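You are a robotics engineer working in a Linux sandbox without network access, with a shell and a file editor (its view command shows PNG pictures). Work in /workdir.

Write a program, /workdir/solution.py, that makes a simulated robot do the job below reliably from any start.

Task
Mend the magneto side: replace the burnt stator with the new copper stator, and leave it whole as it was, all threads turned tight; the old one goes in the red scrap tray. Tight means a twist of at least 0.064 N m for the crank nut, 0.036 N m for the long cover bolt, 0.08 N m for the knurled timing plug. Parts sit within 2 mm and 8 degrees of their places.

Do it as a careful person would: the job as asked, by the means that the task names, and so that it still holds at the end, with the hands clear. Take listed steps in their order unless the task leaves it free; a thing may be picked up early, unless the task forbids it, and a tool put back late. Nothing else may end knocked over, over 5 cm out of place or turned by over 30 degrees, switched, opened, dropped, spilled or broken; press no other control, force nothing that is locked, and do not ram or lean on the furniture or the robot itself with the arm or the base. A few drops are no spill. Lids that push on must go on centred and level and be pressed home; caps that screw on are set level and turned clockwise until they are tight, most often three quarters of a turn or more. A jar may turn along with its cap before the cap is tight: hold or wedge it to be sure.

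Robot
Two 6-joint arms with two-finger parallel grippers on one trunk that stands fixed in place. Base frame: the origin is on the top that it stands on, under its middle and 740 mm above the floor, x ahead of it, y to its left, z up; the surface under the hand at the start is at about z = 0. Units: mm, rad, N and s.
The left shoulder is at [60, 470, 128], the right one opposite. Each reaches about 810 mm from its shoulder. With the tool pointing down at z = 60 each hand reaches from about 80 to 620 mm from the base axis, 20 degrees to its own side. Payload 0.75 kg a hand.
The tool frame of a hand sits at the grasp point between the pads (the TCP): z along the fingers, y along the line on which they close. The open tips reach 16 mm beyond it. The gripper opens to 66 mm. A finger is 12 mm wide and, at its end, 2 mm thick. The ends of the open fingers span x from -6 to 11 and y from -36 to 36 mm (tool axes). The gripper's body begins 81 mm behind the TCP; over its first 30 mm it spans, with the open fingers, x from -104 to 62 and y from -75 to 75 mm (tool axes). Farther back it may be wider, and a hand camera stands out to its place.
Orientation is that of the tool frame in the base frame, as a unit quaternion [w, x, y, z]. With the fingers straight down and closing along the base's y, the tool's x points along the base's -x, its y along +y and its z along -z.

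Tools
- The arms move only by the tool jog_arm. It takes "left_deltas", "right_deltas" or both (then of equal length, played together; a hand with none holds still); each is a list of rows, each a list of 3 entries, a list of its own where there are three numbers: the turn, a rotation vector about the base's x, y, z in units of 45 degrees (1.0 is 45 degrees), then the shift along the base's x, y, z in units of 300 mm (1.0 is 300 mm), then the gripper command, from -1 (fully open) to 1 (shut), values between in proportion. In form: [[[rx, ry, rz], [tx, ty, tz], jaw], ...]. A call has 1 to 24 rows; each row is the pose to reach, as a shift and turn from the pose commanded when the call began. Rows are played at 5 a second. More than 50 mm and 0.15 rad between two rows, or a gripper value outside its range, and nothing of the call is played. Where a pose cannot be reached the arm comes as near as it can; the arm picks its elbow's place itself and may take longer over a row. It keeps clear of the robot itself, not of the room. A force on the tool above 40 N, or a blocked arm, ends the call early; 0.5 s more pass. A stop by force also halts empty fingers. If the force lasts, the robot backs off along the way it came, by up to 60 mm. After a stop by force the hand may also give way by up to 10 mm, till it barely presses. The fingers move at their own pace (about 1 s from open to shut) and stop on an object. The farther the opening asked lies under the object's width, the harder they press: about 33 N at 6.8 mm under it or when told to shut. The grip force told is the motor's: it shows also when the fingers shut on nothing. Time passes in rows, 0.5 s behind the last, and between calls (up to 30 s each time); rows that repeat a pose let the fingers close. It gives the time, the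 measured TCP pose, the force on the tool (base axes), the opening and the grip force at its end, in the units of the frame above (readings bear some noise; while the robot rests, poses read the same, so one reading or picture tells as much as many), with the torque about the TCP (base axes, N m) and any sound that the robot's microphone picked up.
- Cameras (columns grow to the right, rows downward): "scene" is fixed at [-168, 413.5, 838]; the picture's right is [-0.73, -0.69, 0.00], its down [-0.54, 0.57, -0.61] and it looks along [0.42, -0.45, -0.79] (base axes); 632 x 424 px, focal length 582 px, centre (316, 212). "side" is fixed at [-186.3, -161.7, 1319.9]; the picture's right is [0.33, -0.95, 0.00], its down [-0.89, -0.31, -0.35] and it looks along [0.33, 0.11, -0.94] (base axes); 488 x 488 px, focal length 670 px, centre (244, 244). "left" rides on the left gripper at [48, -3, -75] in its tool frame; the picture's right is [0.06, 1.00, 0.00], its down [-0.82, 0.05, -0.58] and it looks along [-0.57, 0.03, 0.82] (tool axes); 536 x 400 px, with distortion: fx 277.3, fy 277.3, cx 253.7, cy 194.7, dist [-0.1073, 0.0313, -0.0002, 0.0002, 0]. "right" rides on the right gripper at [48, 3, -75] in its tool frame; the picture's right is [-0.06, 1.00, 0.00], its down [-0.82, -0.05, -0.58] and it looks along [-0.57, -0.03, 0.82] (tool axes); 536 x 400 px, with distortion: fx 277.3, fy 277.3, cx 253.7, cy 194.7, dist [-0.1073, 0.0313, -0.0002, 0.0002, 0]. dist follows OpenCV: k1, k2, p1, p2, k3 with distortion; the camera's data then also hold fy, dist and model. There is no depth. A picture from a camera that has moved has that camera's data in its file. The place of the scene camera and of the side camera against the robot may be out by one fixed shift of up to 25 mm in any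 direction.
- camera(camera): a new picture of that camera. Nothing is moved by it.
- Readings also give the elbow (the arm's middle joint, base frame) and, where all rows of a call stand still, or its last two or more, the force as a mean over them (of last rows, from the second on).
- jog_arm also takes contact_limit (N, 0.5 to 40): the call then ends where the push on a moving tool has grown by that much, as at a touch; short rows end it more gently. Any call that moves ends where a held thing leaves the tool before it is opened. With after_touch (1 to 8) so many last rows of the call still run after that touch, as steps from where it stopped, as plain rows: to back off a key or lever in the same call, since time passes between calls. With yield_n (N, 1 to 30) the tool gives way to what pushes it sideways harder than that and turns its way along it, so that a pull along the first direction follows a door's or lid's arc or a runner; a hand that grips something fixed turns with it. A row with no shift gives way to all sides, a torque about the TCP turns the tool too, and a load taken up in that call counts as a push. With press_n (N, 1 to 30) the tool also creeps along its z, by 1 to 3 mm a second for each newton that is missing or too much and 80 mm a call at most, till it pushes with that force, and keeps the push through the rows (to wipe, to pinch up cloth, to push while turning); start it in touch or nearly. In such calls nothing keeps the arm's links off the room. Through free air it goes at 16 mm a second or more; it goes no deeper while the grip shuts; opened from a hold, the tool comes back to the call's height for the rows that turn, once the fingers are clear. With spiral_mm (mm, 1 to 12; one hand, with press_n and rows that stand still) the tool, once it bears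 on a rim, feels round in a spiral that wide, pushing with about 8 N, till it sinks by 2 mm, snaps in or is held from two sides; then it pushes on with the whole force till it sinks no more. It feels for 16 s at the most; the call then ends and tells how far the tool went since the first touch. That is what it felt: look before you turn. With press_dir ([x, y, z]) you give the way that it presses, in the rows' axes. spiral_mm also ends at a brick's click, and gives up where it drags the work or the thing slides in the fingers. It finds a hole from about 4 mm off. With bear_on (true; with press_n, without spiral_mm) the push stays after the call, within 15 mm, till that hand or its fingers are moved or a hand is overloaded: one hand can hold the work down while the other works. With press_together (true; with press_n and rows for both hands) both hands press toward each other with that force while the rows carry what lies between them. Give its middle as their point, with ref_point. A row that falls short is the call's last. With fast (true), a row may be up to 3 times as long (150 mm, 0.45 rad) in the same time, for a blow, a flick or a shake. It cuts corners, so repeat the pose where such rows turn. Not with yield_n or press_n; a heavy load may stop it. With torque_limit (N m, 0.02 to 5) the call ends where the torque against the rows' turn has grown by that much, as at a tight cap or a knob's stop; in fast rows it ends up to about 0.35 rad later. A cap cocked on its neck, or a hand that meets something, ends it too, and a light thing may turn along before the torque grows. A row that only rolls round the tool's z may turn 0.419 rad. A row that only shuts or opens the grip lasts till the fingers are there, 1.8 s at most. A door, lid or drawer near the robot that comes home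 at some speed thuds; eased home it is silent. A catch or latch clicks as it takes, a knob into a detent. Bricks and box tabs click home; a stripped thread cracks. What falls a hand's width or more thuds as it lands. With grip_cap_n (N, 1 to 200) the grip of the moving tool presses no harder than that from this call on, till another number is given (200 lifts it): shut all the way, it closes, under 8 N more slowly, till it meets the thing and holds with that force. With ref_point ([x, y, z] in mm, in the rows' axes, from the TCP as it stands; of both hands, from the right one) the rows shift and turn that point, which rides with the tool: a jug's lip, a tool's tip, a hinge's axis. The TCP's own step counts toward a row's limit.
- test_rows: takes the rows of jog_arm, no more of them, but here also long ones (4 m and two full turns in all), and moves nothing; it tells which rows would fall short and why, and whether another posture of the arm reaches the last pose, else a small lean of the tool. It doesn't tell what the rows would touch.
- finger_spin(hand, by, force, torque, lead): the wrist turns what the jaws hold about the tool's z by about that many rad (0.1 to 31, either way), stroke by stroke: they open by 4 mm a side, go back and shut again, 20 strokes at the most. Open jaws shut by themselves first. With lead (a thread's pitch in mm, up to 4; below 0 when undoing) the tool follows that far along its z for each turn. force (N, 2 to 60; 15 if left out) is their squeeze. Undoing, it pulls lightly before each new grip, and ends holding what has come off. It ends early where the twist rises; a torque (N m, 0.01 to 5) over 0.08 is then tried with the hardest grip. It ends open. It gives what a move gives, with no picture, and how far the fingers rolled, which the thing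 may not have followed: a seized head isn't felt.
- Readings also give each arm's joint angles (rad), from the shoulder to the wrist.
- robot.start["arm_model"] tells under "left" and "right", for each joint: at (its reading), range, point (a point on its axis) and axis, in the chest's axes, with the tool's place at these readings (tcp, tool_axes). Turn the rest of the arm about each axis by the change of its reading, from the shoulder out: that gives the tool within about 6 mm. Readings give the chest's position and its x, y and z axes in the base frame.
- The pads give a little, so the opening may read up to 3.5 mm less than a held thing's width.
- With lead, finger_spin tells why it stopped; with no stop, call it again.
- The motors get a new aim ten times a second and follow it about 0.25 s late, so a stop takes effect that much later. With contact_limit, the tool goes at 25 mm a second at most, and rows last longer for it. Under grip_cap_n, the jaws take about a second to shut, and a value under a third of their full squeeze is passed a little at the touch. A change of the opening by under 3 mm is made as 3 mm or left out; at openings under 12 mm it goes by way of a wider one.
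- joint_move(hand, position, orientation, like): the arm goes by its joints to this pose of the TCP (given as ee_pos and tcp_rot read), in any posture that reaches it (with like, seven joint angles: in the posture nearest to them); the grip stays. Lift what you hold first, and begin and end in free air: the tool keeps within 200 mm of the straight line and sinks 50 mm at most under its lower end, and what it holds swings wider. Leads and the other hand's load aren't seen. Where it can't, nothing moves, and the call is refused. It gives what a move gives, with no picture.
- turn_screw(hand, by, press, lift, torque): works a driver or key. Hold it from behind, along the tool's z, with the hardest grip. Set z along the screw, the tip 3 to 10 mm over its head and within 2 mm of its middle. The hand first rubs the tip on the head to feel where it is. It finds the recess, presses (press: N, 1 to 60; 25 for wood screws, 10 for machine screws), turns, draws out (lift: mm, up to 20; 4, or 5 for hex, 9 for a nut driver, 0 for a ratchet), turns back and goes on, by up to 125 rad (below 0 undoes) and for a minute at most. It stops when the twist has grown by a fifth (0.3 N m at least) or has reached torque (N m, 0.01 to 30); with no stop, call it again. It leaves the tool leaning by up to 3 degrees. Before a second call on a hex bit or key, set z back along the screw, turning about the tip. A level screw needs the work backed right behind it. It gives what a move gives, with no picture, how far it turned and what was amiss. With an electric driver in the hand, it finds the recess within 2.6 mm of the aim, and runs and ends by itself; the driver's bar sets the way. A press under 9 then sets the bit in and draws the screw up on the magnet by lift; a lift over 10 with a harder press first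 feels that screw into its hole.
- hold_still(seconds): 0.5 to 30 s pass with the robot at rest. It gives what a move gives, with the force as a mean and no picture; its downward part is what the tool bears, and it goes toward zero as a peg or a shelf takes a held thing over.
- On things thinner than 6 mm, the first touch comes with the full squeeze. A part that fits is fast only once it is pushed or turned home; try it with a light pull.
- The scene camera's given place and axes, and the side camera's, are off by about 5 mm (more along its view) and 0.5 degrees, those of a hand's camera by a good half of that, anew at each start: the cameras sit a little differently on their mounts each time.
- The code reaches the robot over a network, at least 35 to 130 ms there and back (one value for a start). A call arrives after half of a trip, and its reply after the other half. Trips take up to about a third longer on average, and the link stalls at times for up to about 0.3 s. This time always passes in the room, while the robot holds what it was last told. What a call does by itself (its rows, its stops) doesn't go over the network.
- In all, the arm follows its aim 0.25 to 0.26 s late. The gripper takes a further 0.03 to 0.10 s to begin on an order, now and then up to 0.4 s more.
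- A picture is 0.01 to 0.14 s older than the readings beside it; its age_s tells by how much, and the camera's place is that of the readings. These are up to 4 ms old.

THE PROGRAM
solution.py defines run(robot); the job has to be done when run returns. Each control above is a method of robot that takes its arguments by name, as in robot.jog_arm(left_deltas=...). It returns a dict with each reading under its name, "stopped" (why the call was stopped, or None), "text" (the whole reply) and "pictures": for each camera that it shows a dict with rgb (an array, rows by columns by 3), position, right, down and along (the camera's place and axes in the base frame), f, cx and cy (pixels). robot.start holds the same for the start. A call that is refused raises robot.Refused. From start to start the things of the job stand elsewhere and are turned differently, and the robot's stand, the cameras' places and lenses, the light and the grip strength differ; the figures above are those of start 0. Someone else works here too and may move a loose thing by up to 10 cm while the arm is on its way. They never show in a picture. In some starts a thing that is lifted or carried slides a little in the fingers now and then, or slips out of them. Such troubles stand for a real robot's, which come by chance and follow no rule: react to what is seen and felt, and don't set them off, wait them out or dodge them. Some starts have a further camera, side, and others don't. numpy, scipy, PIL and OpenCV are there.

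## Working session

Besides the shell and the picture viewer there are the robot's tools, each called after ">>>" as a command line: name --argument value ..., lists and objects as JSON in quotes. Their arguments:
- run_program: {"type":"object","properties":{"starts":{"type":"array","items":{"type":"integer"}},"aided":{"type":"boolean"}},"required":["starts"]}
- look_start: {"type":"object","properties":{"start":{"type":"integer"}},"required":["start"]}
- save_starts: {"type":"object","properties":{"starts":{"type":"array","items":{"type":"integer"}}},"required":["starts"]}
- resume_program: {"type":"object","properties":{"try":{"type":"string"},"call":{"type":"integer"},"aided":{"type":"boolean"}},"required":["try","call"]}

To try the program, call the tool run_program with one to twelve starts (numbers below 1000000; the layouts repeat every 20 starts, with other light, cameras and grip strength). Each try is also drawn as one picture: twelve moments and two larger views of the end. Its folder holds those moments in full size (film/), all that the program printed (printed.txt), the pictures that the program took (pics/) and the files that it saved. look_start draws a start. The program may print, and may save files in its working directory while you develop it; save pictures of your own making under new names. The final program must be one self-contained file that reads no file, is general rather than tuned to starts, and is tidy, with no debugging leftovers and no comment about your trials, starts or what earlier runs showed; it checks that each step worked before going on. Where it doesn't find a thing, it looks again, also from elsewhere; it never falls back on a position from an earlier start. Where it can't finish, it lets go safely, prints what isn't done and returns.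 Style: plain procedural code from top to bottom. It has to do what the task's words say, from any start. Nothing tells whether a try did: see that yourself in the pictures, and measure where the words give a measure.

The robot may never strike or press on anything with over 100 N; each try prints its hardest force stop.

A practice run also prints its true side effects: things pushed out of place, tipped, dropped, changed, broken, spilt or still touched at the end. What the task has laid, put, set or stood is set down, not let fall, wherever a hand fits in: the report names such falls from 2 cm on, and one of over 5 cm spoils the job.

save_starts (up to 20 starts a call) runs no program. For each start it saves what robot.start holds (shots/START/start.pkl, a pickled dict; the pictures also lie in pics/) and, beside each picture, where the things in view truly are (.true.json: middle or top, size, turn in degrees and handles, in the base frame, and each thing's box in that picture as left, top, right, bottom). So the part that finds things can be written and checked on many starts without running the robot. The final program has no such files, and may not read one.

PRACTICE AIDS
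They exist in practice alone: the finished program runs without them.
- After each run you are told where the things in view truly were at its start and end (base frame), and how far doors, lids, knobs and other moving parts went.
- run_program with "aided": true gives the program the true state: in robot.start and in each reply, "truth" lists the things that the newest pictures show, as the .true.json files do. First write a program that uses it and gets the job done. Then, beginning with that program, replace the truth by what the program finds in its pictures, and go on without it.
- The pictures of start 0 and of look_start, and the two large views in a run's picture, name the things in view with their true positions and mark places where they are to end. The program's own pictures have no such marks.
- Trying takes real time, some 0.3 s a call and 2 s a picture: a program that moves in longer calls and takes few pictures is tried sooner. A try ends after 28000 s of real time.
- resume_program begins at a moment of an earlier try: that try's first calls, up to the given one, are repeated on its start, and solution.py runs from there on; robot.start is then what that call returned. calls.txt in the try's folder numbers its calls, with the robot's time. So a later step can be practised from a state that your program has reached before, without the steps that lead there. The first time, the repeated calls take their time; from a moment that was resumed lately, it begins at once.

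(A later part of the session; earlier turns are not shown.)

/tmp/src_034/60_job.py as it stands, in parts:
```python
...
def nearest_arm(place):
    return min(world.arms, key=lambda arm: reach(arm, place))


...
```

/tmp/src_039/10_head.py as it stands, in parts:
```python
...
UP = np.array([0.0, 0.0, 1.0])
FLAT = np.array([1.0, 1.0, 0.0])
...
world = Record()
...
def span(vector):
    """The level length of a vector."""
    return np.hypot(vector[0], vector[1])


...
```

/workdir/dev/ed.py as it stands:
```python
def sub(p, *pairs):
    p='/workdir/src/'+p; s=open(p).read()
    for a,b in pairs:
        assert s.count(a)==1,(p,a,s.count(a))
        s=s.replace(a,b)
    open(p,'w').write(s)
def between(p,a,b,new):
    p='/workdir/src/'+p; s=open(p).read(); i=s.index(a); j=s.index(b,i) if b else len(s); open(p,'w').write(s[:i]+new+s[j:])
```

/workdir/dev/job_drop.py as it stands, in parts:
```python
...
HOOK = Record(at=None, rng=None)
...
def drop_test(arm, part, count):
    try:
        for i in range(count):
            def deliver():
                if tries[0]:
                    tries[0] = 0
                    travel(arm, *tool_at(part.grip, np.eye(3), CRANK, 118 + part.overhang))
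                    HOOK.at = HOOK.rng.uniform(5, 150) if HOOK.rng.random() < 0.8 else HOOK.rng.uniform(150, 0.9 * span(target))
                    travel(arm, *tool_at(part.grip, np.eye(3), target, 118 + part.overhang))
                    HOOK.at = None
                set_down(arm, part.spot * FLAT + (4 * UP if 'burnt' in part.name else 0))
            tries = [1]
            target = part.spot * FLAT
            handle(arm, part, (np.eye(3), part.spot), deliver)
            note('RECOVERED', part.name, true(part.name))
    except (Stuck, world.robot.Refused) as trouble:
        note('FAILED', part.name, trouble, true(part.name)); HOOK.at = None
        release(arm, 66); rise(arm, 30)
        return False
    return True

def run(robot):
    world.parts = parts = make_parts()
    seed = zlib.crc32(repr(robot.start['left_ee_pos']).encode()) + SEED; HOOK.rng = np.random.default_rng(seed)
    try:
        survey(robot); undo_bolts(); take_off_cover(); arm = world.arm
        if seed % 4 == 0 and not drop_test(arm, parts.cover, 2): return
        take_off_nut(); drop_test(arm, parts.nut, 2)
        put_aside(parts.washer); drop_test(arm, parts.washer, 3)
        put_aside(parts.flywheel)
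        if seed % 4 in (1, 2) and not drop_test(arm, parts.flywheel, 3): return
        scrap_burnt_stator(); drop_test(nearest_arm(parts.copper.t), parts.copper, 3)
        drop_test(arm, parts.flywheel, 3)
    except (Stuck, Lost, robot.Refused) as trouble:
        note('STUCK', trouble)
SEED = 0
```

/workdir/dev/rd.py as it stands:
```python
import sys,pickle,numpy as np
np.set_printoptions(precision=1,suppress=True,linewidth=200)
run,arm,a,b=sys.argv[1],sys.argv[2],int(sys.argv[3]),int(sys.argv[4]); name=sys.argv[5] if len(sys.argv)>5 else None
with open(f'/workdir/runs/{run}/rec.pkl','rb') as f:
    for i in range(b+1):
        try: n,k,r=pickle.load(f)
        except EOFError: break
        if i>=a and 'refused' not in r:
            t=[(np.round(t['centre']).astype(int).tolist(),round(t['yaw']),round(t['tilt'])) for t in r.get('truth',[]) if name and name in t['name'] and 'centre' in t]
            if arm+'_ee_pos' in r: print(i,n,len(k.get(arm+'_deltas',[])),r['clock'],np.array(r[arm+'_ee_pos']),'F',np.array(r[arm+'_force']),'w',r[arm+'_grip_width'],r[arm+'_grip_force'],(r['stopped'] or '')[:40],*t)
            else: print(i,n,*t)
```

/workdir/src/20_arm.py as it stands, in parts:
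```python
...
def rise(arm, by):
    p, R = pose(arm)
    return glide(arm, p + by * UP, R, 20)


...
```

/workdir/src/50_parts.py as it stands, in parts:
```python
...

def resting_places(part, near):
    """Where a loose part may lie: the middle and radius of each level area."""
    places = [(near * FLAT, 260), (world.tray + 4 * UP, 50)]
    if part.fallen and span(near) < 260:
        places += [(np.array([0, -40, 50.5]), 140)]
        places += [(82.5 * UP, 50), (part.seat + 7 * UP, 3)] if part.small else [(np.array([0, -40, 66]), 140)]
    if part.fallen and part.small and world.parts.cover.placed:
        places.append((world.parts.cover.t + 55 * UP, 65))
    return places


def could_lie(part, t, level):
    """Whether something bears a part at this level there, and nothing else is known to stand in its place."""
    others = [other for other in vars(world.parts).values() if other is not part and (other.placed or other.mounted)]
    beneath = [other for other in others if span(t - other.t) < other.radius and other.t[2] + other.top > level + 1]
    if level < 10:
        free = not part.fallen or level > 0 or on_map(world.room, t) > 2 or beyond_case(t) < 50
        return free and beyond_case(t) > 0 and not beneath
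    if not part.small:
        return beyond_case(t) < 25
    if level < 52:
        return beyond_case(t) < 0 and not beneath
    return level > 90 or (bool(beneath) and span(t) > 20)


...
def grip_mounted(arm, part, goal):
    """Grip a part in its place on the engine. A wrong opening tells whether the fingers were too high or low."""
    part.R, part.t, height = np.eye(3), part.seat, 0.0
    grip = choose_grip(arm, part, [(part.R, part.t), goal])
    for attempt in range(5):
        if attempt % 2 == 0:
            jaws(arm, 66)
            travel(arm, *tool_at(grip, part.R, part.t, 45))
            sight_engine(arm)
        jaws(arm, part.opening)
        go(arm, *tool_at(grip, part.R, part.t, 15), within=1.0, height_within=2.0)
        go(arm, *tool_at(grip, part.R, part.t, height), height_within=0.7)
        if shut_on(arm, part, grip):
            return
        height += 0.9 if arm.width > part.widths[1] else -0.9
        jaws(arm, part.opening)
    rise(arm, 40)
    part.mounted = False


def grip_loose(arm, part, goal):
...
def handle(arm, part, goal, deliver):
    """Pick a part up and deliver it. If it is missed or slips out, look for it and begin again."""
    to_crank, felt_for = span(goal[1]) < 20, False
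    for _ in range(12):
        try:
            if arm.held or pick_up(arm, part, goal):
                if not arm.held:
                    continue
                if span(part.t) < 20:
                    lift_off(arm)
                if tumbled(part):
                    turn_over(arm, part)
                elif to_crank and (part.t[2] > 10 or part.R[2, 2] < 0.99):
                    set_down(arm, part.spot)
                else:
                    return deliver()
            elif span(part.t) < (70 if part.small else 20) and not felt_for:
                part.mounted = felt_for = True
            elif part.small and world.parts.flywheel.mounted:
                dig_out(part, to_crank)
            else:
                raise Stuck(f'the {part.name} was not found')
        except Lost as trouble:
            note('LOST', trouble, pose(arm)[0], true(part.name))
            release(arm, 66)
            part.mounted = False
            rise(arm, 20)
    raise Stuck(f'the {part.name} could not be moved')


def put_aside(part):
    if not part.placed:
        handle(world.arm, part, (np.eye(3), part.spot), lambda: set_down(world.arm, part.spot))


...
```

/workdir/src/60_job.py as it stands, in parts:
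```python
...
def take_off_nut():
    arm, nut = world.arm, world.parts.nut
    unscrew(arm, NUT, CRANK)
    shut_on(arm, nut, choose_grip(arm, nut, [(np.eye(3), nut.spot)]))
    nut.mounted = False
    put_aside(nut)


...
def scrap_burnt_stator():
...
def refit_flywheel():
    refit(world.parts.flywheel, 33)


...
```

```bash
cd /workdir && python - <<'E'
exec(open('/workdir/dev/ed.py').read())
between('50_parts.py','def resting_places(','def could_lie(','''def resting_places(part, near):
    """Where a loose part may lie: the middle and radius of each level area."""
    places = [(near * FLAT, 260), (world.tray + 4 * UP, 50)]
    if part.fallen and span(near) < 260:
        places += [(np.array([0, -40, 50.5]), 140), (82.5 * UP, 50) if part.small else (np.array([0, -40, 66]), 140)]
        places += [(part.seat + 7 * UP, 3)] * (part.name == 'crank nut')
    if part.fallen and part.small and world.parts.cover.placed:
        places.append((world.parts.cover.t + 55 * UP, 65))
    return places


''')
sub('50_parts.py',
("""            elif span(part.t) < (70 if part.small else 20) and not felt_for:
""","""            elif span(part.t) < 100 and not felt_for:
"""),
("""            part.mounted = False
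            rise(arm, 20)
""","""            # A washer on the crank is hard to see, but easy to feel.
            part.mounted = part.name == 'washer' and span(part.t) < 20
            rise(arm, 20)
"""))
s=open('dev/drop_hook.py').read()
s=s.replace("""        take_off_nut(); drop_test(arm, parts.nut, 2)
        put_aside(parts.washer); drop_test(arm, parts.washer, 3)
        put_aside(parts.flywheel)
        if seed % 4 in (1, 2) and not drop_test(arm, parts.flywheel, 3): return
        scrap_burnt_stator(); drop_test(nearest_arm(parts.copper.t), parts.copper, 3)
        drop_test(arm, parts.flywheel, 3)
""","""        take_off_nut(); drop_test(arm, parts.nut, 3)
        put_aside(parts.washer); drop_test(arm, parts.washer, 4)
        put_aside(parts.flywheel)
        drop_test(arm, parts.flywheel, 2)
""").replace("""            tries = [1]
""","""            tries = [1]
            if part.small and not world.parts.flywheel.mounted: refit_flywheel()
""").replace("if seed % 4 == 0 and not","if seed % 6 == 0 and not").replace("HOOK.rng.uniform(5, 150) if HOOK.rng.random() < 0.8 else HOOK.rng.uniform(150, 0.9 * span(target))","HOOK.rng.uniform(5, 0.9 * span(target))").replace("SEED = 0","SEED = 1")
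open('dev/drop_hook.py','w').write(s)
E
cat > /tmp/w/dl.sh <<'E'
#!/bin/bash
# summary of a drop batch
for d in /workdir/runs/$1_*; do echo "--- ${d##*_}"; grep -h "DROP\|RECOVERED\|FAILED\|STUCK\|Error\|STOP\|REFUSED\|leant" $d/log.txt | sed 's/; the commanded.*//; s/  */ /g' | cut -c1-120; done
E
chmod +x /tmp/w/dl.sh; cat src/60_job.py dev/drop_hook.py > dev/job_drop.py && ./build.sh dev/job_drop.py
```

```text
(no output)
```

>>> run_program --starts '[200,202,203,205,207,210]' --aided true

```text
start 200: the program ran to its end; ended at 2116 s after 1411 calls; force stops 0; side effects: none; picture: runs/042_start200/film.png
truly, at the start (base frame, mm): small sprocket middle [270.0, -72.0, 69.0], turned -90.0 degrees; domed magneto cover middle [244.0, 69.0, 94.0], turned -90.0 degrees; neutral switch middle [200.0, -65.0, 64.0], turned -90.0 degrees; copper stator middle [178.0, -263.0, 8.0], turned -18.0 degrees; sprocket collar middle [270.0, -72.0, 81.0], turned -90.0 degrees; long cover bolt middle [316.0, 22.0, 88.0], turned -90.0 degrees; long cover bolt middle [242.0, 140.0, 88.0], turned -90.0 degrees; long cover bolt middle [177.0, 18.0, 88.0], turned -90.0 degrees; knurled timing plug middle [245.0, 60.0, 130.0], turned -90.0 degrees; mag scrap top [314.0, 249.0, 4.0], turned -108.0 degrees; red scrap tray middle [314.0, 249.0, 11.0], turned -108.0 degrees; leaflet middle [530.0, -85.0, 133.0], turned -80.0 degrees
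truly, at the end (base frame, mm): small flywheel middle [116.0, 298.0, 19.0], turned 150.0 degrees; thick washer middle [86.0, 139.0, 2.0], turned -68.0 degrees; small sprocket middle [270.0, -72.0, 69.0], turned -90.0 degrees; hollow dowel middle [309.0, 110.0, 60.0], turned -89.0 degrees; hollow dowel middle [175.0, 100.0, 60.0], turned -108.0 degrees; domed magneto cover middle [505.0, 344.0, 34.0], turned -90.0 degrees; oil seal middle [245.0, 60.0, 55.0], turned -90.0 degrees; neutral switch middle [200.0, -65.0, 64.0], turned -90.0 degrees; copper stator middle [178.0, -263.0, 8.0], turned -18.0 degrees; pick-up coil middle [303.0, 60.0, 64.0], turned -90.0 degrees; sprocket collar middle [270.0, -72.0, 81.0], turned -90.0 degrees; crank nut middle [26.0, 52.0, 6.0], turned -168.0 degrees; long cover bolt middle [576.0, 298.0, 37.0], turned 93.0 degrees; long cover bolt middle [502.0, 415.0, 37.0], turned 94.0 degrees; long cover bolt middle [437.0, 293.0, 37.0], turned 78.0 degrees; knurled timing plug middle [506.0, 335.0, 70.0], turned -90.0 degrees

start 202: the program ran to its end; ended at 2172 s after 1400 calls; force stops 1, the hardest at 43 N; side effects: mag flywheel on the floor; picture: runs/042_start202/film.png
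truly, at the start (base frame, mm): small sprocket middle [220.0, -122.0, 69.0], turned -90.0 degrees; domed magneto cover middle [194.0, 19.0, 94.0], turned -90.0 degrees; neutral switch middle [150.0, -115.0, 64.0], turned -90.0 degrees; copper stator middle [107.0, -226.0, 8.0], turned 70.0 degrees; sprocket collar middle [220.0, -122.0, 81.0], turned -90.0 degrees; long cover bolt middle [266.0, -27.0, 88.0], turned -90.0 degrees; long cover bolt middle [192.0, 90.0, 88.0], turned -90.0 degrees; long cover bolt middle [127.0, -32.0, 88.0], turned -90.0 degrees; knurled timing plug middle [195.0, 10.0, 130.0], turned -90.0 degrees; mag scrap top [226.0, 229.0, 4.0], turned -86.0 degrees; leaflet middle [446.0, -118.0, 133.0], turned -87.0 degrees; red scrap tray middle [226.0, 229.0, 11.0], turned -86.0 degrees
truly, at the end (base frame, mm): small flywheel middle [555.0, -36.0, -722.0], turned 109.0 degrees; thick washer middle [138.0, 72.0, 52.0], turned -95.0 degrees; small sprocket middle [220.0, -122.0, 69.0], turned -90.0 degrees; hollow dowel middle [259.0, 60.0, 60.0], turned -90.0 degrees; hollow dowel middle [125.0, 51.0, 60.0], turned -107.0 degrees; domed magneto cover middle [414.0, 216.0, 34.0], turned -90.0 degrees; oil seal middle [195.0, 10.0, 55.0], turned -90.0 degrees; neutral switch middle [150.0, -115.0, 64.0], turned -90.0 degrees; copper stator middle [107.0, -226.0, 8.0], turned 70.0 degrees; pick-up coil middle [253.0, 10.0, 64.0], turned -90.0 degrees; sprocket collar middle [220.0, -122.0, 81.0], turned -90.0 degrees; crank nut middle [79.0, 207.0, 6.0], turned -31.0 degrees; long cover bolt middle [485.0, 171.0, 37.0], turned 99.0 degrees; long cover bolt middle [411.0, 288.0, 37.0], turned 79.0 degrees; long cover bolt middle [346.0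, 165.0, 37.0], turned -99.0 degrees; knurled timing plug middle [414.0, 208.0, 70.0], turned -90.0 degrees

start 203: the program ran to its end; ended at 1508 s after 909 calls; force stops 0; side effects: none; picture: runs/042_start203/film.png
truly, at the start (base frame, mm): small sprocket middle [270.0, -172.0, 69.0], turned -90.0 degrees; domed magneto cover middle [244.0, -31.0, 94.0], turned -90.0 degrees; neutral switch middle [200.0, -165.0, 64.0], turned -90.0 degrees; copper stator middle [111.0, -219.0, 8.0], turned -3.0 degrees; sprocket collar middle [270.0, -172.0, 81.0], turned -90.0 degrees; long cover bolt middle [316.0, -78.0, 88.0], turned -90.0 degrees; long cover bolt middle [242.0, 40.0, 88.0], turned -90.0 degrees; long cover bolt middle [177.0, -82.0, 88.0], turned -90.0 degrees; knurled timing plug middle [245.0, -40.0, 130.0], turned -90.0 degrees; mag scrap top [278.0, 171.0, 4.0], turned -60.0 degrees; red scrap tray middle [278.0, 171.0, 11.0], turned -60.0 degrees; leaflet middle [545.0, -41.0, 133.0], turned -84.0 degrees
truly, at the end (base frame, mm): small flywheel middle [-17.0, -109.0, 19.0], turned -79.0 degrees; thick washer middle [478.0, -289.0, 2.0], turned 69.0 degrees; small sprocket middle [270.0, -173.0, 69.0], turned -89.0 degrees; hollow dowel middle [309.0, 10.0, 60.0], turned -90.0 degrees; hollow dowel middle [175.0, 1.0, 60.0], turned -90.0 degrees; domed magneto cover middle [460.0, -361.0, 34.0], turned -90.0 degrees; oil seal middle [245.0, -40.0, 55.0], turned -90.0 degrees; neutral switch middle [200.0, -165.0, 64.0], turned -90.0 degrees; copper stator middle [111.0, -219.0, 8.0], turned -3.0 degrees; pick-up coil middle [303.0, -40.0, 64.0], turned -90.0 degrees; sprocket collar middle [270.0, -172.0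, 81.0], turned -90.0 degrees; crank nut middle [258.0, -139.0, 60.0], turned -82.0 degrees; long cover bolt middle [530.0, -408.0, 37.0], turned 92.0 degrees; long cover bolt middle [457.0, -291.0, 37.0], turned 85.0 degrees; long cover bolt middle [392.0, -413.0, 37.0], turned 110.0 degrees; knurled timing plug middle [461.0, -370.0, 70.0], turned -90.0 degrees

start 205: the program ran to its end; ended at 1229 s after 779 calls; force stops 1, the hardest at 40 N; side effects: mag nut on the floor; picture: runs/042_start205/film.png
truly, at the start (base frame, mm): small sprocket middle [270.0, -72.0, 69.0], turned -90.0 degrees; domed magneto cover middle [244.0, 69.0, 94.0], turned -90.0 degrees; neutral switch middle [200.0, -65.0, 64.0], turned -90.0 degrees; copper stator middle [102.0, -146.0, 8.0], turned 169.0 degrees; sprocket collar middle [270.0, -72.0, 81.0], turned -90.0 degrees; long cover bolt middle [316.0, 22.0, 88.0], turned -90.0 degrees; long cover bolt middle [242.0, 140.0, 88.0], turned -90.0 degrees; long cover bolt middle [177.0, 18.0, 88.0], turned -90.0 degrees; knurled timing plug middle [245.0, 60.0, 130.0], turned -90.0 degrees; mag scrap top [214.0, 325.0, 4.0], turned -75.0 degrees; leaflet middle [459.0, 62.0, 133.0], turned -93.0 degrees; red scrap tray middle [214.0, 325.0, 11.0], turned -75.0 degrees
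truly, at the end (base frame, mm): small flywheel middle [20.0, 249.0, 19.0], turned -90.0 degrees; small sprocket middle [270.0, -72.0, 69.0], turned -90.0 degrees; hollow dowel middle [309.0, 110.0, 60.0], turned -90.0 degrees; hollow dowel middle [175.0, 101.0, 60.0], turned -90.0 degrees; domed magneto cover middle [397.0, 404.0, 34.0], turned -90.0 degrees; oil seal middle [245.0, 60.0, 55.0], turned -90.0 degrees; neutral switch middle [200.0, -65.0, 64.0], turned -90.0 degrees; copper stator middle [102.0, -146.0, 8.0], turned 169.0 degrees; pick-up coil middle [303.0, 60.0, 64.0], turned -90.0 degrees; sprocket collar middle [270.0, -72.0, 81.0], turned -90.0 degrees; long cover bolt middle [469.0, 357.0, 37.0], turned 92.0 degrees; long cover bolt middle [395.0, 475.0, 37.0], turned 93.0 degrees; long cover bolt middle [329.0, 353.0, 37.0], turned 79.0 degrees; knurled timing plug middle [398.0, 395.0, 70.0], turned -90.0 degrees; burnt stator middle [245.0, 60.0, 66.0], turned -90.0 degrees; mag scrap top [214.0, 325.0, 4.0], turned -75.0 degrees

start 207: the program ran to its end; ended at 2258 s after 1302 calls; force stops 18, the hardest at 66 N; side effects: none; picture: runs/042_start207/film.png
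truly, at the start (base frame, mm): small sprocket middle [220.0, -172.0, 69.0], turned -90.0 degrees; domed magneto cover middle [194.0, -31.0, 94.0], turned -90.0 degrees; neutral switch middle [150.0, -165.0, 64.0], turned -90.0 degrees; copper stator middle [25.0, -202.0, 8.0], turned -13.0 degrees; sprocket collar middle [220.0, -172.0, 81.0], turned -90.0 degrees; long cover bolt middle [266.0, -77.0, 88.0], turned -90.0 degrees; long cover bolt middle [192.0, 40.0, 88.0], turned -90.0 degrees; long cover bolt middle [127.0, -82.0, 88.0], turned -90.0 degrees; knurled timing plug middle [195.0, -40.0, 130.0], turned -90.0 degrees; mag scrap top [225.0, 133.0, 4.0], turned -171.0 degrees; red scrap tray middle [225.0, 133.0, 11.0], turned -171.0 degrees; leaflet middle [494.0, -103.0, 133.0], turned -91.0 degrees
truly, at the end (base frame, mm): small flywheel middle [372.0, -509.0, 19.0], turned -165.0 degrees; thick washer middle [52.0, -43.0, 8.0], turned -159.0 degrees; small sprocket middle [220.0, -172.0, 69.0], turned -90.0 degrees; hollow dowel middle [259.0, 10.0, 60.0], turned -90.0 degrees; hollow dowel middle [125.0, 0.0, 60.0], turned -90.0 degrees; domed magneto cover middle [487.0, -424.0, 34.0], turned -85.0 degrees; oil seal middle [195.0, -40.0, 55.0], turned -90.0 degrees; neutral switch middle [150.0, -165.0, 64.0], turned -90.0 degrees; copper stator middle [25.0, -202.0, 8.0], turned -13.0 degrees; pick-up coil middle [253.0, -40.0, 64.0], turned -90.0 degrees; sprocket collar middle [220.0, -172.0, 81.0], turned -90.0 degrees; crank nut middle [205.0, -138.0, 60.0], turned 37.0 degrees; long cover bolt middle [561.0, -465.0, 37.0], turned 56.0 degrees; long cover bolt middle [479.0, -352.0, 37.0], turned 78.0 degrees; long cover bolt middle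 [425.0, -481.0, 37.0], turned 122.0 degrees; knurled timing plug middle [488.0, -433.0, 70.0], turned -85.0 degrees

start 210: the program ran to its end; ended at 798 s after 453 calls; force stops 0; side effects: mag washer is still touched; picture: runs/042_start210/film.png
truly, at the start (base frame, mm): small sprocket middle [270.0, -172.0, 69.0], turned -90.0 degrees; domed magneto cover middle [244.0, -31.0, 94.0], turned -90.0 degrees; neutral switch middle [200.0, -165.0, 64.0], turned -90.0 degrees; copper stator middle [198.0, -254.0, 9.0], turned 174.0 degrees; sprocket collar middle [270.0, -172.0, 81.0], turned -90.0 degrees; long cover bolt middle [316.0, -78.0, 88.0], turned -90.0 degrees; long cover bolt middle [242.0, 40.0, 88.0], turned -90.0 degrees; long cover bolt middle [177.0, -82.0, 88.0], turned -90.0 degrees; knurled timing plug middle [245.0, -40.0, 130.0], turned -90.0 degrees; mag scrap top [165.0, 220.0, 4.0], turned -85.0 degrees; leaflet middle [501.0, -140.0, 133.0], turned -102.0 degrees; red scrap tray middle [165.0, 220.0, 11.0], turned -85.0 degrees
truly, at the end (base frame, mm): small flywheel middle [245.0, -40.0, 75.0], turned -90.0 degrees; thick washer middle [90.0, -100.0, 38.0], turned -90.0 degrees; small sprocket middle [270.0, -172.0, 69.0], turned -90.0 degrees; domed magneto cover middle [443.0, -457.0, 34.0], turned -90.0 degrees; neutral switch middle [200.0, -165.0, 64.0], turned -90.0 degrees; copper stator middle [198.0, -254.0, 9.0], turned 174.0 degrees; sprocket collar middle [270.0, -172.0, 81.0], turned -90.0 degrees; crank nut middle [105.0, -114.0, 9.0], turned 121.0 degrees; long cover bolt middle [515.0, -503.0, 37.0], turned 88.0 degrees; long cover bolt middle [442.0, -385.0, 37.0], turned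 94.0 degrees; long cover bolt middle [376.0, -508.0, 37.0], turned 124.0 degrees; knurled timing plug middle [444.0, -465.0, 70.0], turned -90.0 degrees; mag scrap top [165.0, 220.0, 4.0], turned -85.0 degrees; red scrap tray middle [165.0, 220.0, 11.0], turned -85.0 degrees; leaflet middle [501.0, -140.0, 133.0], turned -102.0 degrees
```

```bash
/tmp/w/dl.sh 042 | head -140
```

```text
--- start200
[352 610] DROP crank nut [-92.71 30.78 137.14] T[-27, 28, 88] y117 t180
[468 802] RECOVERED crank nut T[-241, 80, 6] y120 t0
[489 830] DROP crank nut [-148.01 49.71 136.65] T[-219, -8, 6] y-78 t0
[551 925] REFUSED joint_move it found no way there; nothing moved
[553 926] REFUSED joint_move it found no way there; nothing moved
[557 928] REFUSED joint_move it found no way there; nothing moved
[559 929] REFUSED joint_move it found no way there; nothing moved
[585 960] REFUSED joint_move it found no way there; nothing moved
[623 1001] REFUSED joint_move it found no way there; nothing moved
[625 1002] REFUSED joint_move it found no way there; nothing moved
[629 1004] REFUSED joint_move it found no way there; nothing moved
[631 1005] REFUSED joint_move it found no way there; nothing moved
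[657 1037] REFUSED joint_move it found no way there; nothing moved
[671 1052] REFUSED joint_move it found no way there; nothing moved
[673 1054] FAILED crank nut the crank nut could not be moved T[-219, -8, 6] y-78 t0
[722 1116] DROP washer [-106.78 50.82 135.23] T[-67, 21, 62] y-101 t180
[767 1174] RECOVERED washer 
[787 1201] STOP stopped in row 8 (left hand): the held thing left the tool
[881 1320] RECOVERED washer T[-160, 80, 2] y144 t180
[904 1350] DROP washer [-108.64 51.67 134.42] T[-51, 20, 52] y-165 t180
[999 1504] REFUSED joint_move it found no way there; nothing moved
[1001 1505] REFUSED joint_move it found no way there; nothing moved
[1196 1784] RECOVERED washer T[-160, 79, 2] y98 t180
[1254 1853] DROP washer [-160.49 77.15 134.72] T[-130, 12, 2] y21 t180
[1288 1895] RECOVERED washer T[-159, 79, 2] y22 t180
[1333 1957] DROP flywheel [-84.95 146.76 167.07] T[-69, 279, 19] y118 t0
[1366 2010] RECOVERED flywheel T[-104, 178, 19] y-3 t0
[1385 2034] DROP flywheel [-69.61 117.83 167.93] T[-129, 238, 19] y-120 t180
[1409 2108] FAILED flywheel the flywheel was not found 
--- start202
[380 660] DROP crank nut [-32.54 56.46 136.27] T[0, 0, 110] y121 t0
[418 713] RECOVERED crank nut T[-115, 204, 6] y119 t0
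[441 743] DROP crank nut [-99.7 175. 136.6] T[-95, 157, 6] y149 t180
[592 992] RECOVERED crank nut T[-114, 204, 6] y59 t0
[687 1157] DROP crank nut [-100.6 178.31 135.44] T[-55, 113, 8] y80 t14
[741 1233] STOP stopped in row 3 (left hand): the force on the tool passed its limit at 43 N (the readings are from afte
[770 1272] RECOVERED crank nut T[-116, 197, 6] y59 t0
[820 1341] DROP washer [-106.2 102.92 134.39] T[-63, 64, 52] y-6 t0
[1223 1927] FAILED washer the washer could not be moved T[-57, 62, 52] y-5 t0
[1284 2012] DROP flywheel [-177.5 136.2 168.13] T[-118, 120, 19] y29 t0
[1313 2046] RECOVERED flywheel T[-235, 159, 19] y0 t0
[1338 2080] DROP flywheel [-118.35 116.49 167.81] T[-263, 59, 19] y-172 t0
[1396 2168] FAILED flywheel the flywheel meets something where it is to be set down T[-283, 96, 135] y-48 t30
--- start203
[344 586] DROP crank nut [ 2.59 -134.56 135.3 ] T[1, -90, 59] y-36 t102
[460 780] RECOVERED crank nut T[4, -239, 6] y61 t0
[484 810] DROP crank nut [ 1.44 -102.8 136.22] T[13, -99, 60] y8 t95
[601 1040] FAILED crank nut the right arm cannot reach a place that it needs 
[656 1111] DROP washer [ 111.92 -212.25 135.77] T[233, -249, 2] y159 t0
[801 1342] FAILED washer the right arm cannot reach a place that it needs 
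[822 1369] STOP stopped in row 5 (right hand): the held thing left the tool
[850 1401] RECOVERED flywheel T[-226, -98, 19] y-1 t0
[869 1427] DROP flywheel [-194.31 -83.65 167.82] T[-262, -69, 19] y11 t180
[906 1503] REFUSED joint_move it found no way there; nothing moved
[907 1503] FAILED flywheel the flywheel was not found T[-262, -69, 19] y11 t180
--- start205
[337 574] STOP stopped in row 3 (left hand): the force on the tool passed its limit at 40 N (the readings are from after
[418 689] DROP crank nut [-129.87 52.68 135.51] T[-1655, -17, -729] y-5 t91
[539 906] FAILED crank nut the crank nut could not be moved 
[594 974] DROP washer [-40.84 44.01 134.68] T[0, 0, 96] y-10 t0
[661 1084] FAILED washer the left arm cannot reach a place that it needs 
[705 1141] DROP flywheel [-176.77 144.6 167.19] T[-127, 108, 19] y7 t0
[732 1171] RECOVERED flywheel T[-225, 190, 19] y0 t0
[751 1196] DROP flywheel [-176.76 143.32 167.13] T[-129, 106, 19] y7 t0
[779 1229] RECOVERED flywheel T[-225, 189, 19] y0 t0
--- start207
[343 607] DROP crank nut [ 105.26 -333.04 136.79] T[91, -254, 6] y-4 t0
[377 649] RECOVERED crank nut T[134, -346, 6] y0 t0
[398 681] DROP crank nut [ 74.37 -231.26 136.55] T[180, -348, 6] y129 t0
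[429 720] RECOVERED crank nut T[133, -345, 6] y119 t0
[450 751] DROP crank nut [ 43. -132.43 136.05] T[9, -98, 60] y128 t90
[476 806] STOP stopped in row 14 (right hand): the force on the tool passed its limit at 47 N (the readings are from aft
[478 808] STOP stopped in row 3 (right hand): the force on the tool passed its limit at 45 N (the readings are from afte
[481 810] STOP stopped in row 3 (right hand): the force on the tool passed its limit at 50 N (the readings are from afte
[540 924] STOP stopped in row 20 (right hand): the force on the tool passed its limit at 40 N (the readings are from aft
[542 926] STOP stopped in row 5 (right hand): the force on the tool passed its limit at 61 N (the readings are from afte
[545 928] STOP stopped in row 4 (right hand): the force on the tool passed its limit at 64 N (the readings are from afte
[629 1097] the right forearm leant on something, up to 38 N
[631 1098] the right forearm leant on something, up to 39 N
[632 1099] the right forearm leant on something, up to 36 N
[633 1101] the right forearm leant on something, up to 33 N
[656 1144] STOP stopped in row 12 (right hand): the force on the tool passed its limit at 48 N (the readings are from af
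[658 1146] STOP stopped in row 4 (right hand): the force on the tool passed its limit at 60 N (the readings are from aft
[661 1148] STOP stopped in row 4 (right hand): the force on the tool passed its limit at 45 N (the readings are from aft
[728 1276] STOP stopped in row 19 (right hand): the force on the tool passed its limit at 40 N (the readings are from af
[730 1278] STOP stopped in row 6 (right hand): the force on the tool passed its limit at 40 N (the readings are from aft
[755 1324] STOP stopped in row 20 (right hand): the force on the tool passed its limit at 46 N (the readings are from af
[757 1326] STOP stopped in row 4 (right hand): the force on the tool passed its limit at 65 N (the readings are from aft
[761 1330] STOP stopped in row 5 (right hand): the force on the tool passed its limit at 40 N (the readings are from aft
[763 1333] STOP stopped in row 4 (right hand): the force on the tool passed its limit at 66 N (the readings are from aft
[795 1400] STOP stopped in row 20 (right hand): the force on the tool passed its limit at 40 N (the readings are from af
[797 1403] STOP stopped in row 5 (right hand): the arm was blocked (hand on something outside)
[801 1407] STOP stopped in row 6 (right hand): the force on the tool passed its limit at 40 N (the readings are from aft
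[803 1409] STOP stopped in row 4 (right hand): the force on the tool passed its limit at 46 N (the readings are from aft
[804 1410] FAILED crank nut the crank nut could not be moved 
[856 1477] DROP washer [ 8.11 -170.13 133.41] T[-143, -3, 8] y-69 t146
[1053 1810] REFUSED joint_move it found no way there; nothing moved
[1241 2105] FAILED washer the washer could not be moved T[-143, -3, 8] y-69 t146
[1265 2142] DROP flywheel [ 102.58 -444.47 165.73] T[177, -469, 19] y-75 t180
[1300 2251] FAILED flywheel the flywheel was not found T[177, -469, 19] y-75 t180
--- start210
[342 611] DROP crank nut [-166. -88.98 135.45] T[-140, -74, 9] y-149 t102
[425 757] FAILED crank nut the right arm cannot reach a place that it needs 
[453 798] STUCK the washer meets something where it is to be set down
```

```bash
cd /workdir && echo 205; sed -n '/^\[3[12][0-9] /,/^\[418 /p' runs/042_start205/log.txt | cut -c1-150 | head -24; python dev/rd.py 042_start205 left 326 342 nut | cut -c1-150; echo 207;  sed -n '/^\[450 /,/^\[546 /p' runs/042_start207/log.txt | cut -c1-130 | head -40; python dev/rd.py 042_start207 right 470 483 | cut -c1-110
```

```text
205
[313 541] down crank nut 0.0 T[-159, 59, 6] y156 t0
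[321 550]  guess crank nut [-159.3    57.2    -1.53] 36.9 t 0 0.9 0.9 55 True
[321 550] found crank nut [-159.3    57.2    -1.53] 36.9 t 0 T[-159, 59, 6] y156 t0
[321 550]  grip [ 0.  0. -1.] 67 0.1
[325 556]  again [0. 0. 0.] 36.9 t 0 0.0 0.0
[331 565]  guess crank nut [-111.4    21.16   -0.89] 32.9 t 0 0.87 0.87 55 True
[331 565] found crank nut [-111.4    21.16   -0.89] 32.9 t 0 T[-112, 23, 6] y153 t0
[331 565]  grip [-0. -0. -1.] 123 4.6
[335 572]  again [-0.65  1.74  0.54] 33.1 t 0 0.93 0.93
[337 574] STOP stopped in row 3 (left hand): the force on the tool passed its limit at 40 N (the readings are from after the 
[343 584]  guess crank nut [-111.8    22.35   -0.75] 31.7 t 0 0.89 0.89 54 True
[343 584] found crank nut [-111.8    22.35   -0.75] 31.7 t 0 T[-112, 23, 6] y153 t0
[343 584]  grip [ 0. -0. -1.] -58 4.8
[346 589]  again [-0.87 -0.36  0.71] 32.6 t 0 0.92 0.92
[378 633]  guess crank nut [-111.44   21.76   -1.7 ] 32.7 t 0 0.93 0.93 57 True
[378 633] found crank nut [-111.44   21.76   -1.7 ] 32.7 t 0 T[-112, 23, 6] y153 t0
[378 633]  grip [ 0.18 -0.1  -0.98] -117 2.1
[381 640]  again [-1.67  0.31  0.55] 33.4 t 0 0.86 0.86
[385 644]  again [-0.38  0.29  0.78] 33.9 t 0 0.97 0.97
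[412 680] shut crank nut 16.1 [-117.17   23.6    18.83] T[-112, 22, 6] y153 t0
[413 680]  hold crank nut [0.07 0.17 0.15] [ 0.   -0.    0.52] 1.0 0.76 T[-111, 22, 6] y153 t0
[417 688] heard: thud, thud, thud, thud
[418 689] heard: thud
326 jog_arm 3 557.8 [ 82.7 110.   69.1] F [ 0.6 -4.9  3.5] w 66.0 0.1  ([133, 83, 6], 63, 0)
327 jog_arm 1 558.5 [ 82.7 110.   69. ] F [ 0.1 -4.   3.3] w 66.0 0.0  ([133, 83, 6], 63, 0)
328 jog_arm 7 560.5 [ 83.2 110.6 181.9] F [ 0.6 -4.3 -0.2] w 66.0 0.0  ([133, 83, 6], 63, 0)
329 jog_arm 12 563.5 [ 81.8 126.7 181.2] F [ 0.6 -9.3  2.5] w 66.0 0.1  ([133, 83, 6], 63, 0)
330 jog_arm 3 564.7 [ 81.8 128.1 157.9] F [-0.5  6.7 -2.2] w 66.0 0.0  ([133, 83, 6], 63, 0)
331 camera ([133, 83, 6], 63, 0)
332 jog_arm 3 566.1 [ 82.1 128.3 181.1] F [-0.2  0.5 -4.8] w 66.0 0.1  ([133, 83, 6], 63, 0)
333 jog_arm 19 570.5 [129.5  77.  181.8] F [-2.   9.4 -3.7] w 66.0 0.1  ([133, 83, 6], 63, 0)
334 jog_arm 6 572.2 [131.2  77.1  69.3] F [-1.9  5.9  0.5] w 66.0 0.0  ([133, 83, 6], 63, 0)
335 camera ([133, 83, 6], 63, 0)
336 jog_arm 1 573.5 [131.2  77.1  69.2] F [-0.5  1.7  1.5] w 32.0 0.0  ([133, 83, 6], 63, 0)
337 jog_arm 3 574.5 [129.2  77.3  56.1] F [-0.8  5.9 -3.8] w 32.0 0.1 stopped in row 3 (left hand): the force  ([133, 83, 6], 63, 0)
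338 joint_move 0 575.2 [129.2  77.2  56.2] F [ 0.1 -0.3  0.2] w 32.0 0.1  ([133, 83, 6], 63, 0)
339 jog_arm 3 576.4 [129.9  77.4  70.7] F [-1.   3.6 -4. ] w 32.0 0.0  ([133, 83, 6], 63, 0)
340 jog_arm 1 577.6 [130.   77.2  70.9] F [-1.8  3.1 -4.9] w 66.0 0.1  ([133, 83, 6], 63, 0)
341 jog_arm 7 579.5 [129.8  76.3 181.7] F [ 0.8 -6.5 -0.9] w 66.0 0.1  ([133, 83, 6], 63, 0)
342 jog_arm 19 584.0 [128.2  92.2 219.8] F [ 1.3 -5.4 -0.2] w 66.0 0.1  ([133, 83, 6], 63, 0)
207
[450 751] DROP crank nut [  43.   -132.43  136.05] T[9, -98, 60] y128 t90
[451 751] LOST the crank nut left the fingers [  43.14 -132.18  136.03] T[9, -98, 60] y128 t90
[458 760]  guess crank nut [ 58.29 167.61   5.51] -131.8 t 11 0.69 0.69 58 True
[458 760]  guess crank nut [ 41.46 -28.58  95.54] -116.9 t 94 0.71 0.65 42 True
[458 760]  guess crank nut [ 39.23 162.09  16.64] -163.9 t 162 0.63 0.63 38 True
[458 760]  guess crank nut [  69.78 -101.44   61.37] 68.0 t 158 0.62 0.62 37 True
[458 760]  guess crank nut [-75.37 -91.79  52.46] 97.2 t 11 0.6 0.6 38 True
[464 773]  guess crank nut [-57.33 -26.04  63.75] 118.5 t 95 0.67 0.67 33 True
[464 773]  guess crank nut [ 57.41 171.22   6.35] -77.1 t 3 0.67 0.67 43 True
[464 773]  guess crank nut [  1.7   -5.69 107.53] -35.7 t 13 0.67 0.67 42 True
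[464 773]  guess crank nut [ 36.5  155.1   17.22] -158.4 t 86 0.62 0.62 50 True
[467 780]  guess crank nut [ 19.47 163.11  17.05] -78.6 t 94 0.65 0.65 32 True
[470 788]  guess crank nut [ 255.14 -177.43    0.37] 27.3 t 0 0.66 0.66 42 False
[470 788]  guess crank nut [  14.65 -103.2    62.89] -143.2 t 97 0.86 0.86 42 True
[470 788]  guess crank nut [ 342.88 -428.15   67.26] 131.6 t 97 0.78 0.78 31 True
[470 788]  guess crank nut [  57.83 -261.85   12.91] 30.4 t 170 0.7 0.7 35 True
[470 788]  guess crank nut [  7.39 -70.89  64.01] 0.5 t 90 0.69 0.69 34 True
[470 788]  guess crank nut [ 71.72 -98.46  52.07] -74.7 t 12 0.66 0.66 33 True
[470 788]  guess crank nut [  49.68 -161.02   51.46] -122.6 t 4 0.64 0.64 39 True
[472 792]  guess crank nut [  5.47 -93.71  62.49] 39.5 t 89 0.77 0.77 46 True
[472 792]  guess crank nut [ 327.01 -409.94   66.64] 133.0 t 105 0.73 0.73 32 True
[472 792]  guess crank nut [  8.93 -69.08  61.88] 9.3 t 94 0.71 0.71 35 True
[472 792]  guess crank nut [ 56.07 -31.52  61.38] -129.8 t 98 0.61 0.61 39 True
[475 800]  guess crank nut [ 343.8  -429.14   67.17] 118.0 t 100 0.66 0.66 29 True
[475 800] found crank nut [ 343.8  -429.14   67.17] 118.0 t 100 
[475 800]  grip [-0.23 -0.15 -0.96] 122 14.3
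[476 806] STOP stopped in row 14 (right hand): the force on the tool passed its limit at 47 N (the readings are from after th
[478 808] STOP stopped in row 3 (right hand): the force on the tool passed its limit at 45 N (the readings are from after the
[480 809]  again [1.14 0.56 0.22] 119.2 t 100 0.55 0.55
[481 810] STOP stopped in row 3 (right hand): the force on the tool passed its limit at 50 N (the readings are from after the
[486 815]  guess crank nut [ 195.21 -449.63    1.31] 5.7 t 0 0.6 0.6 38 False
[486 815]  guess crank nut [ 327.89 -408.18   69.93] -93.3 t 96 0.77 0.77 34 True
[486 815]  guess crank nut [ 201.53 -451.31   13.95] -151.2 t 86 0.73 0.73 47 True
[486 815]  guess crank nut [ 220.88 -436.2    68.58] -152.6 t 94 0.61 0.61 30 True
[486 815]  guess crank nut [ 347.01 -430.31   66.5 ] 144.2 t 88 0.61 0.61 36 True
[489 822]  guess crank nut [ 383.51 -440.25   12.8 ] -165.2 t 98 0.77 0.77 34 True
[489 822]  guess crank nut [ 351.58 -419.5    67.34] -21.4 t 98 0.69 0.69 34 True
[492 827]  guess crank nut [ 344.15 -434.08   67.33] -173.3 t 98 0.86 0.86 38 True
[492 827]  guess crank nut [ 405.35 -423.33   12.58] -64.7 t 170 0.75 0.75 60 True
[492 827]  guess crank nut [ 207.34 -344.39   11.91] 37.4 t 89 0.64 0.64 38 True
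470 camera
471 jog_arm 5 792.2 [ 195.7 -132.4  181.8] F [-1.9 -5.3 -0.1] w 66.0 0.1 
472 camera
473 jog_arm 11 798.1 [ 319.9 -413.8  180.7] F [-2.8 -0.9 -1.9] w 66.0 0.0 
474 jog_arm 8 800.4 [ 514.8 -449.7  178.6] F [-11.6  -0.7  -4.4] w 66.0 0.1 
475 camera
476 jog_arm 20 805.9 [ 535.2 -452.9  182. ] F [7.2 1.5 6.9] w 66.0 0.1 stopped in row 14 (right hand): the for
477 joint_move 0 806.7 [ 535.7 -452.6  181.5] F [-0.4  0.6 -1.8] w 66.0 0.0 
478 jog_arm 12 807.9 [ 533.9 -451.4  182.9] F [9.4 1.7 7.8] w 66.0 0.1 stopped in row 3 (right hand): the forc
479 joint_move 0 808.7 [ 533.5 -451.4  183.1] F [-11.8  -0.7  -4.5] w 66.0 0.0 
480 camera
481 jog_arm 12 810.0 [ 531.2 -450.7  185.7] F [3.2 1.3 4.4] w 66.0 0.0 stopped in row 3 (right hand): the forc
482 joint_move 0 810.9 [ 530.8 -450.4  185.5] F [-8.9 -0.6 -4. ] w 66.0 0.0 
483 jog_arm 1 811.7 [ 530.8 -450.4  185.6] F [-8.1 -0.2 -3.6] w 66.0 0.0 
```

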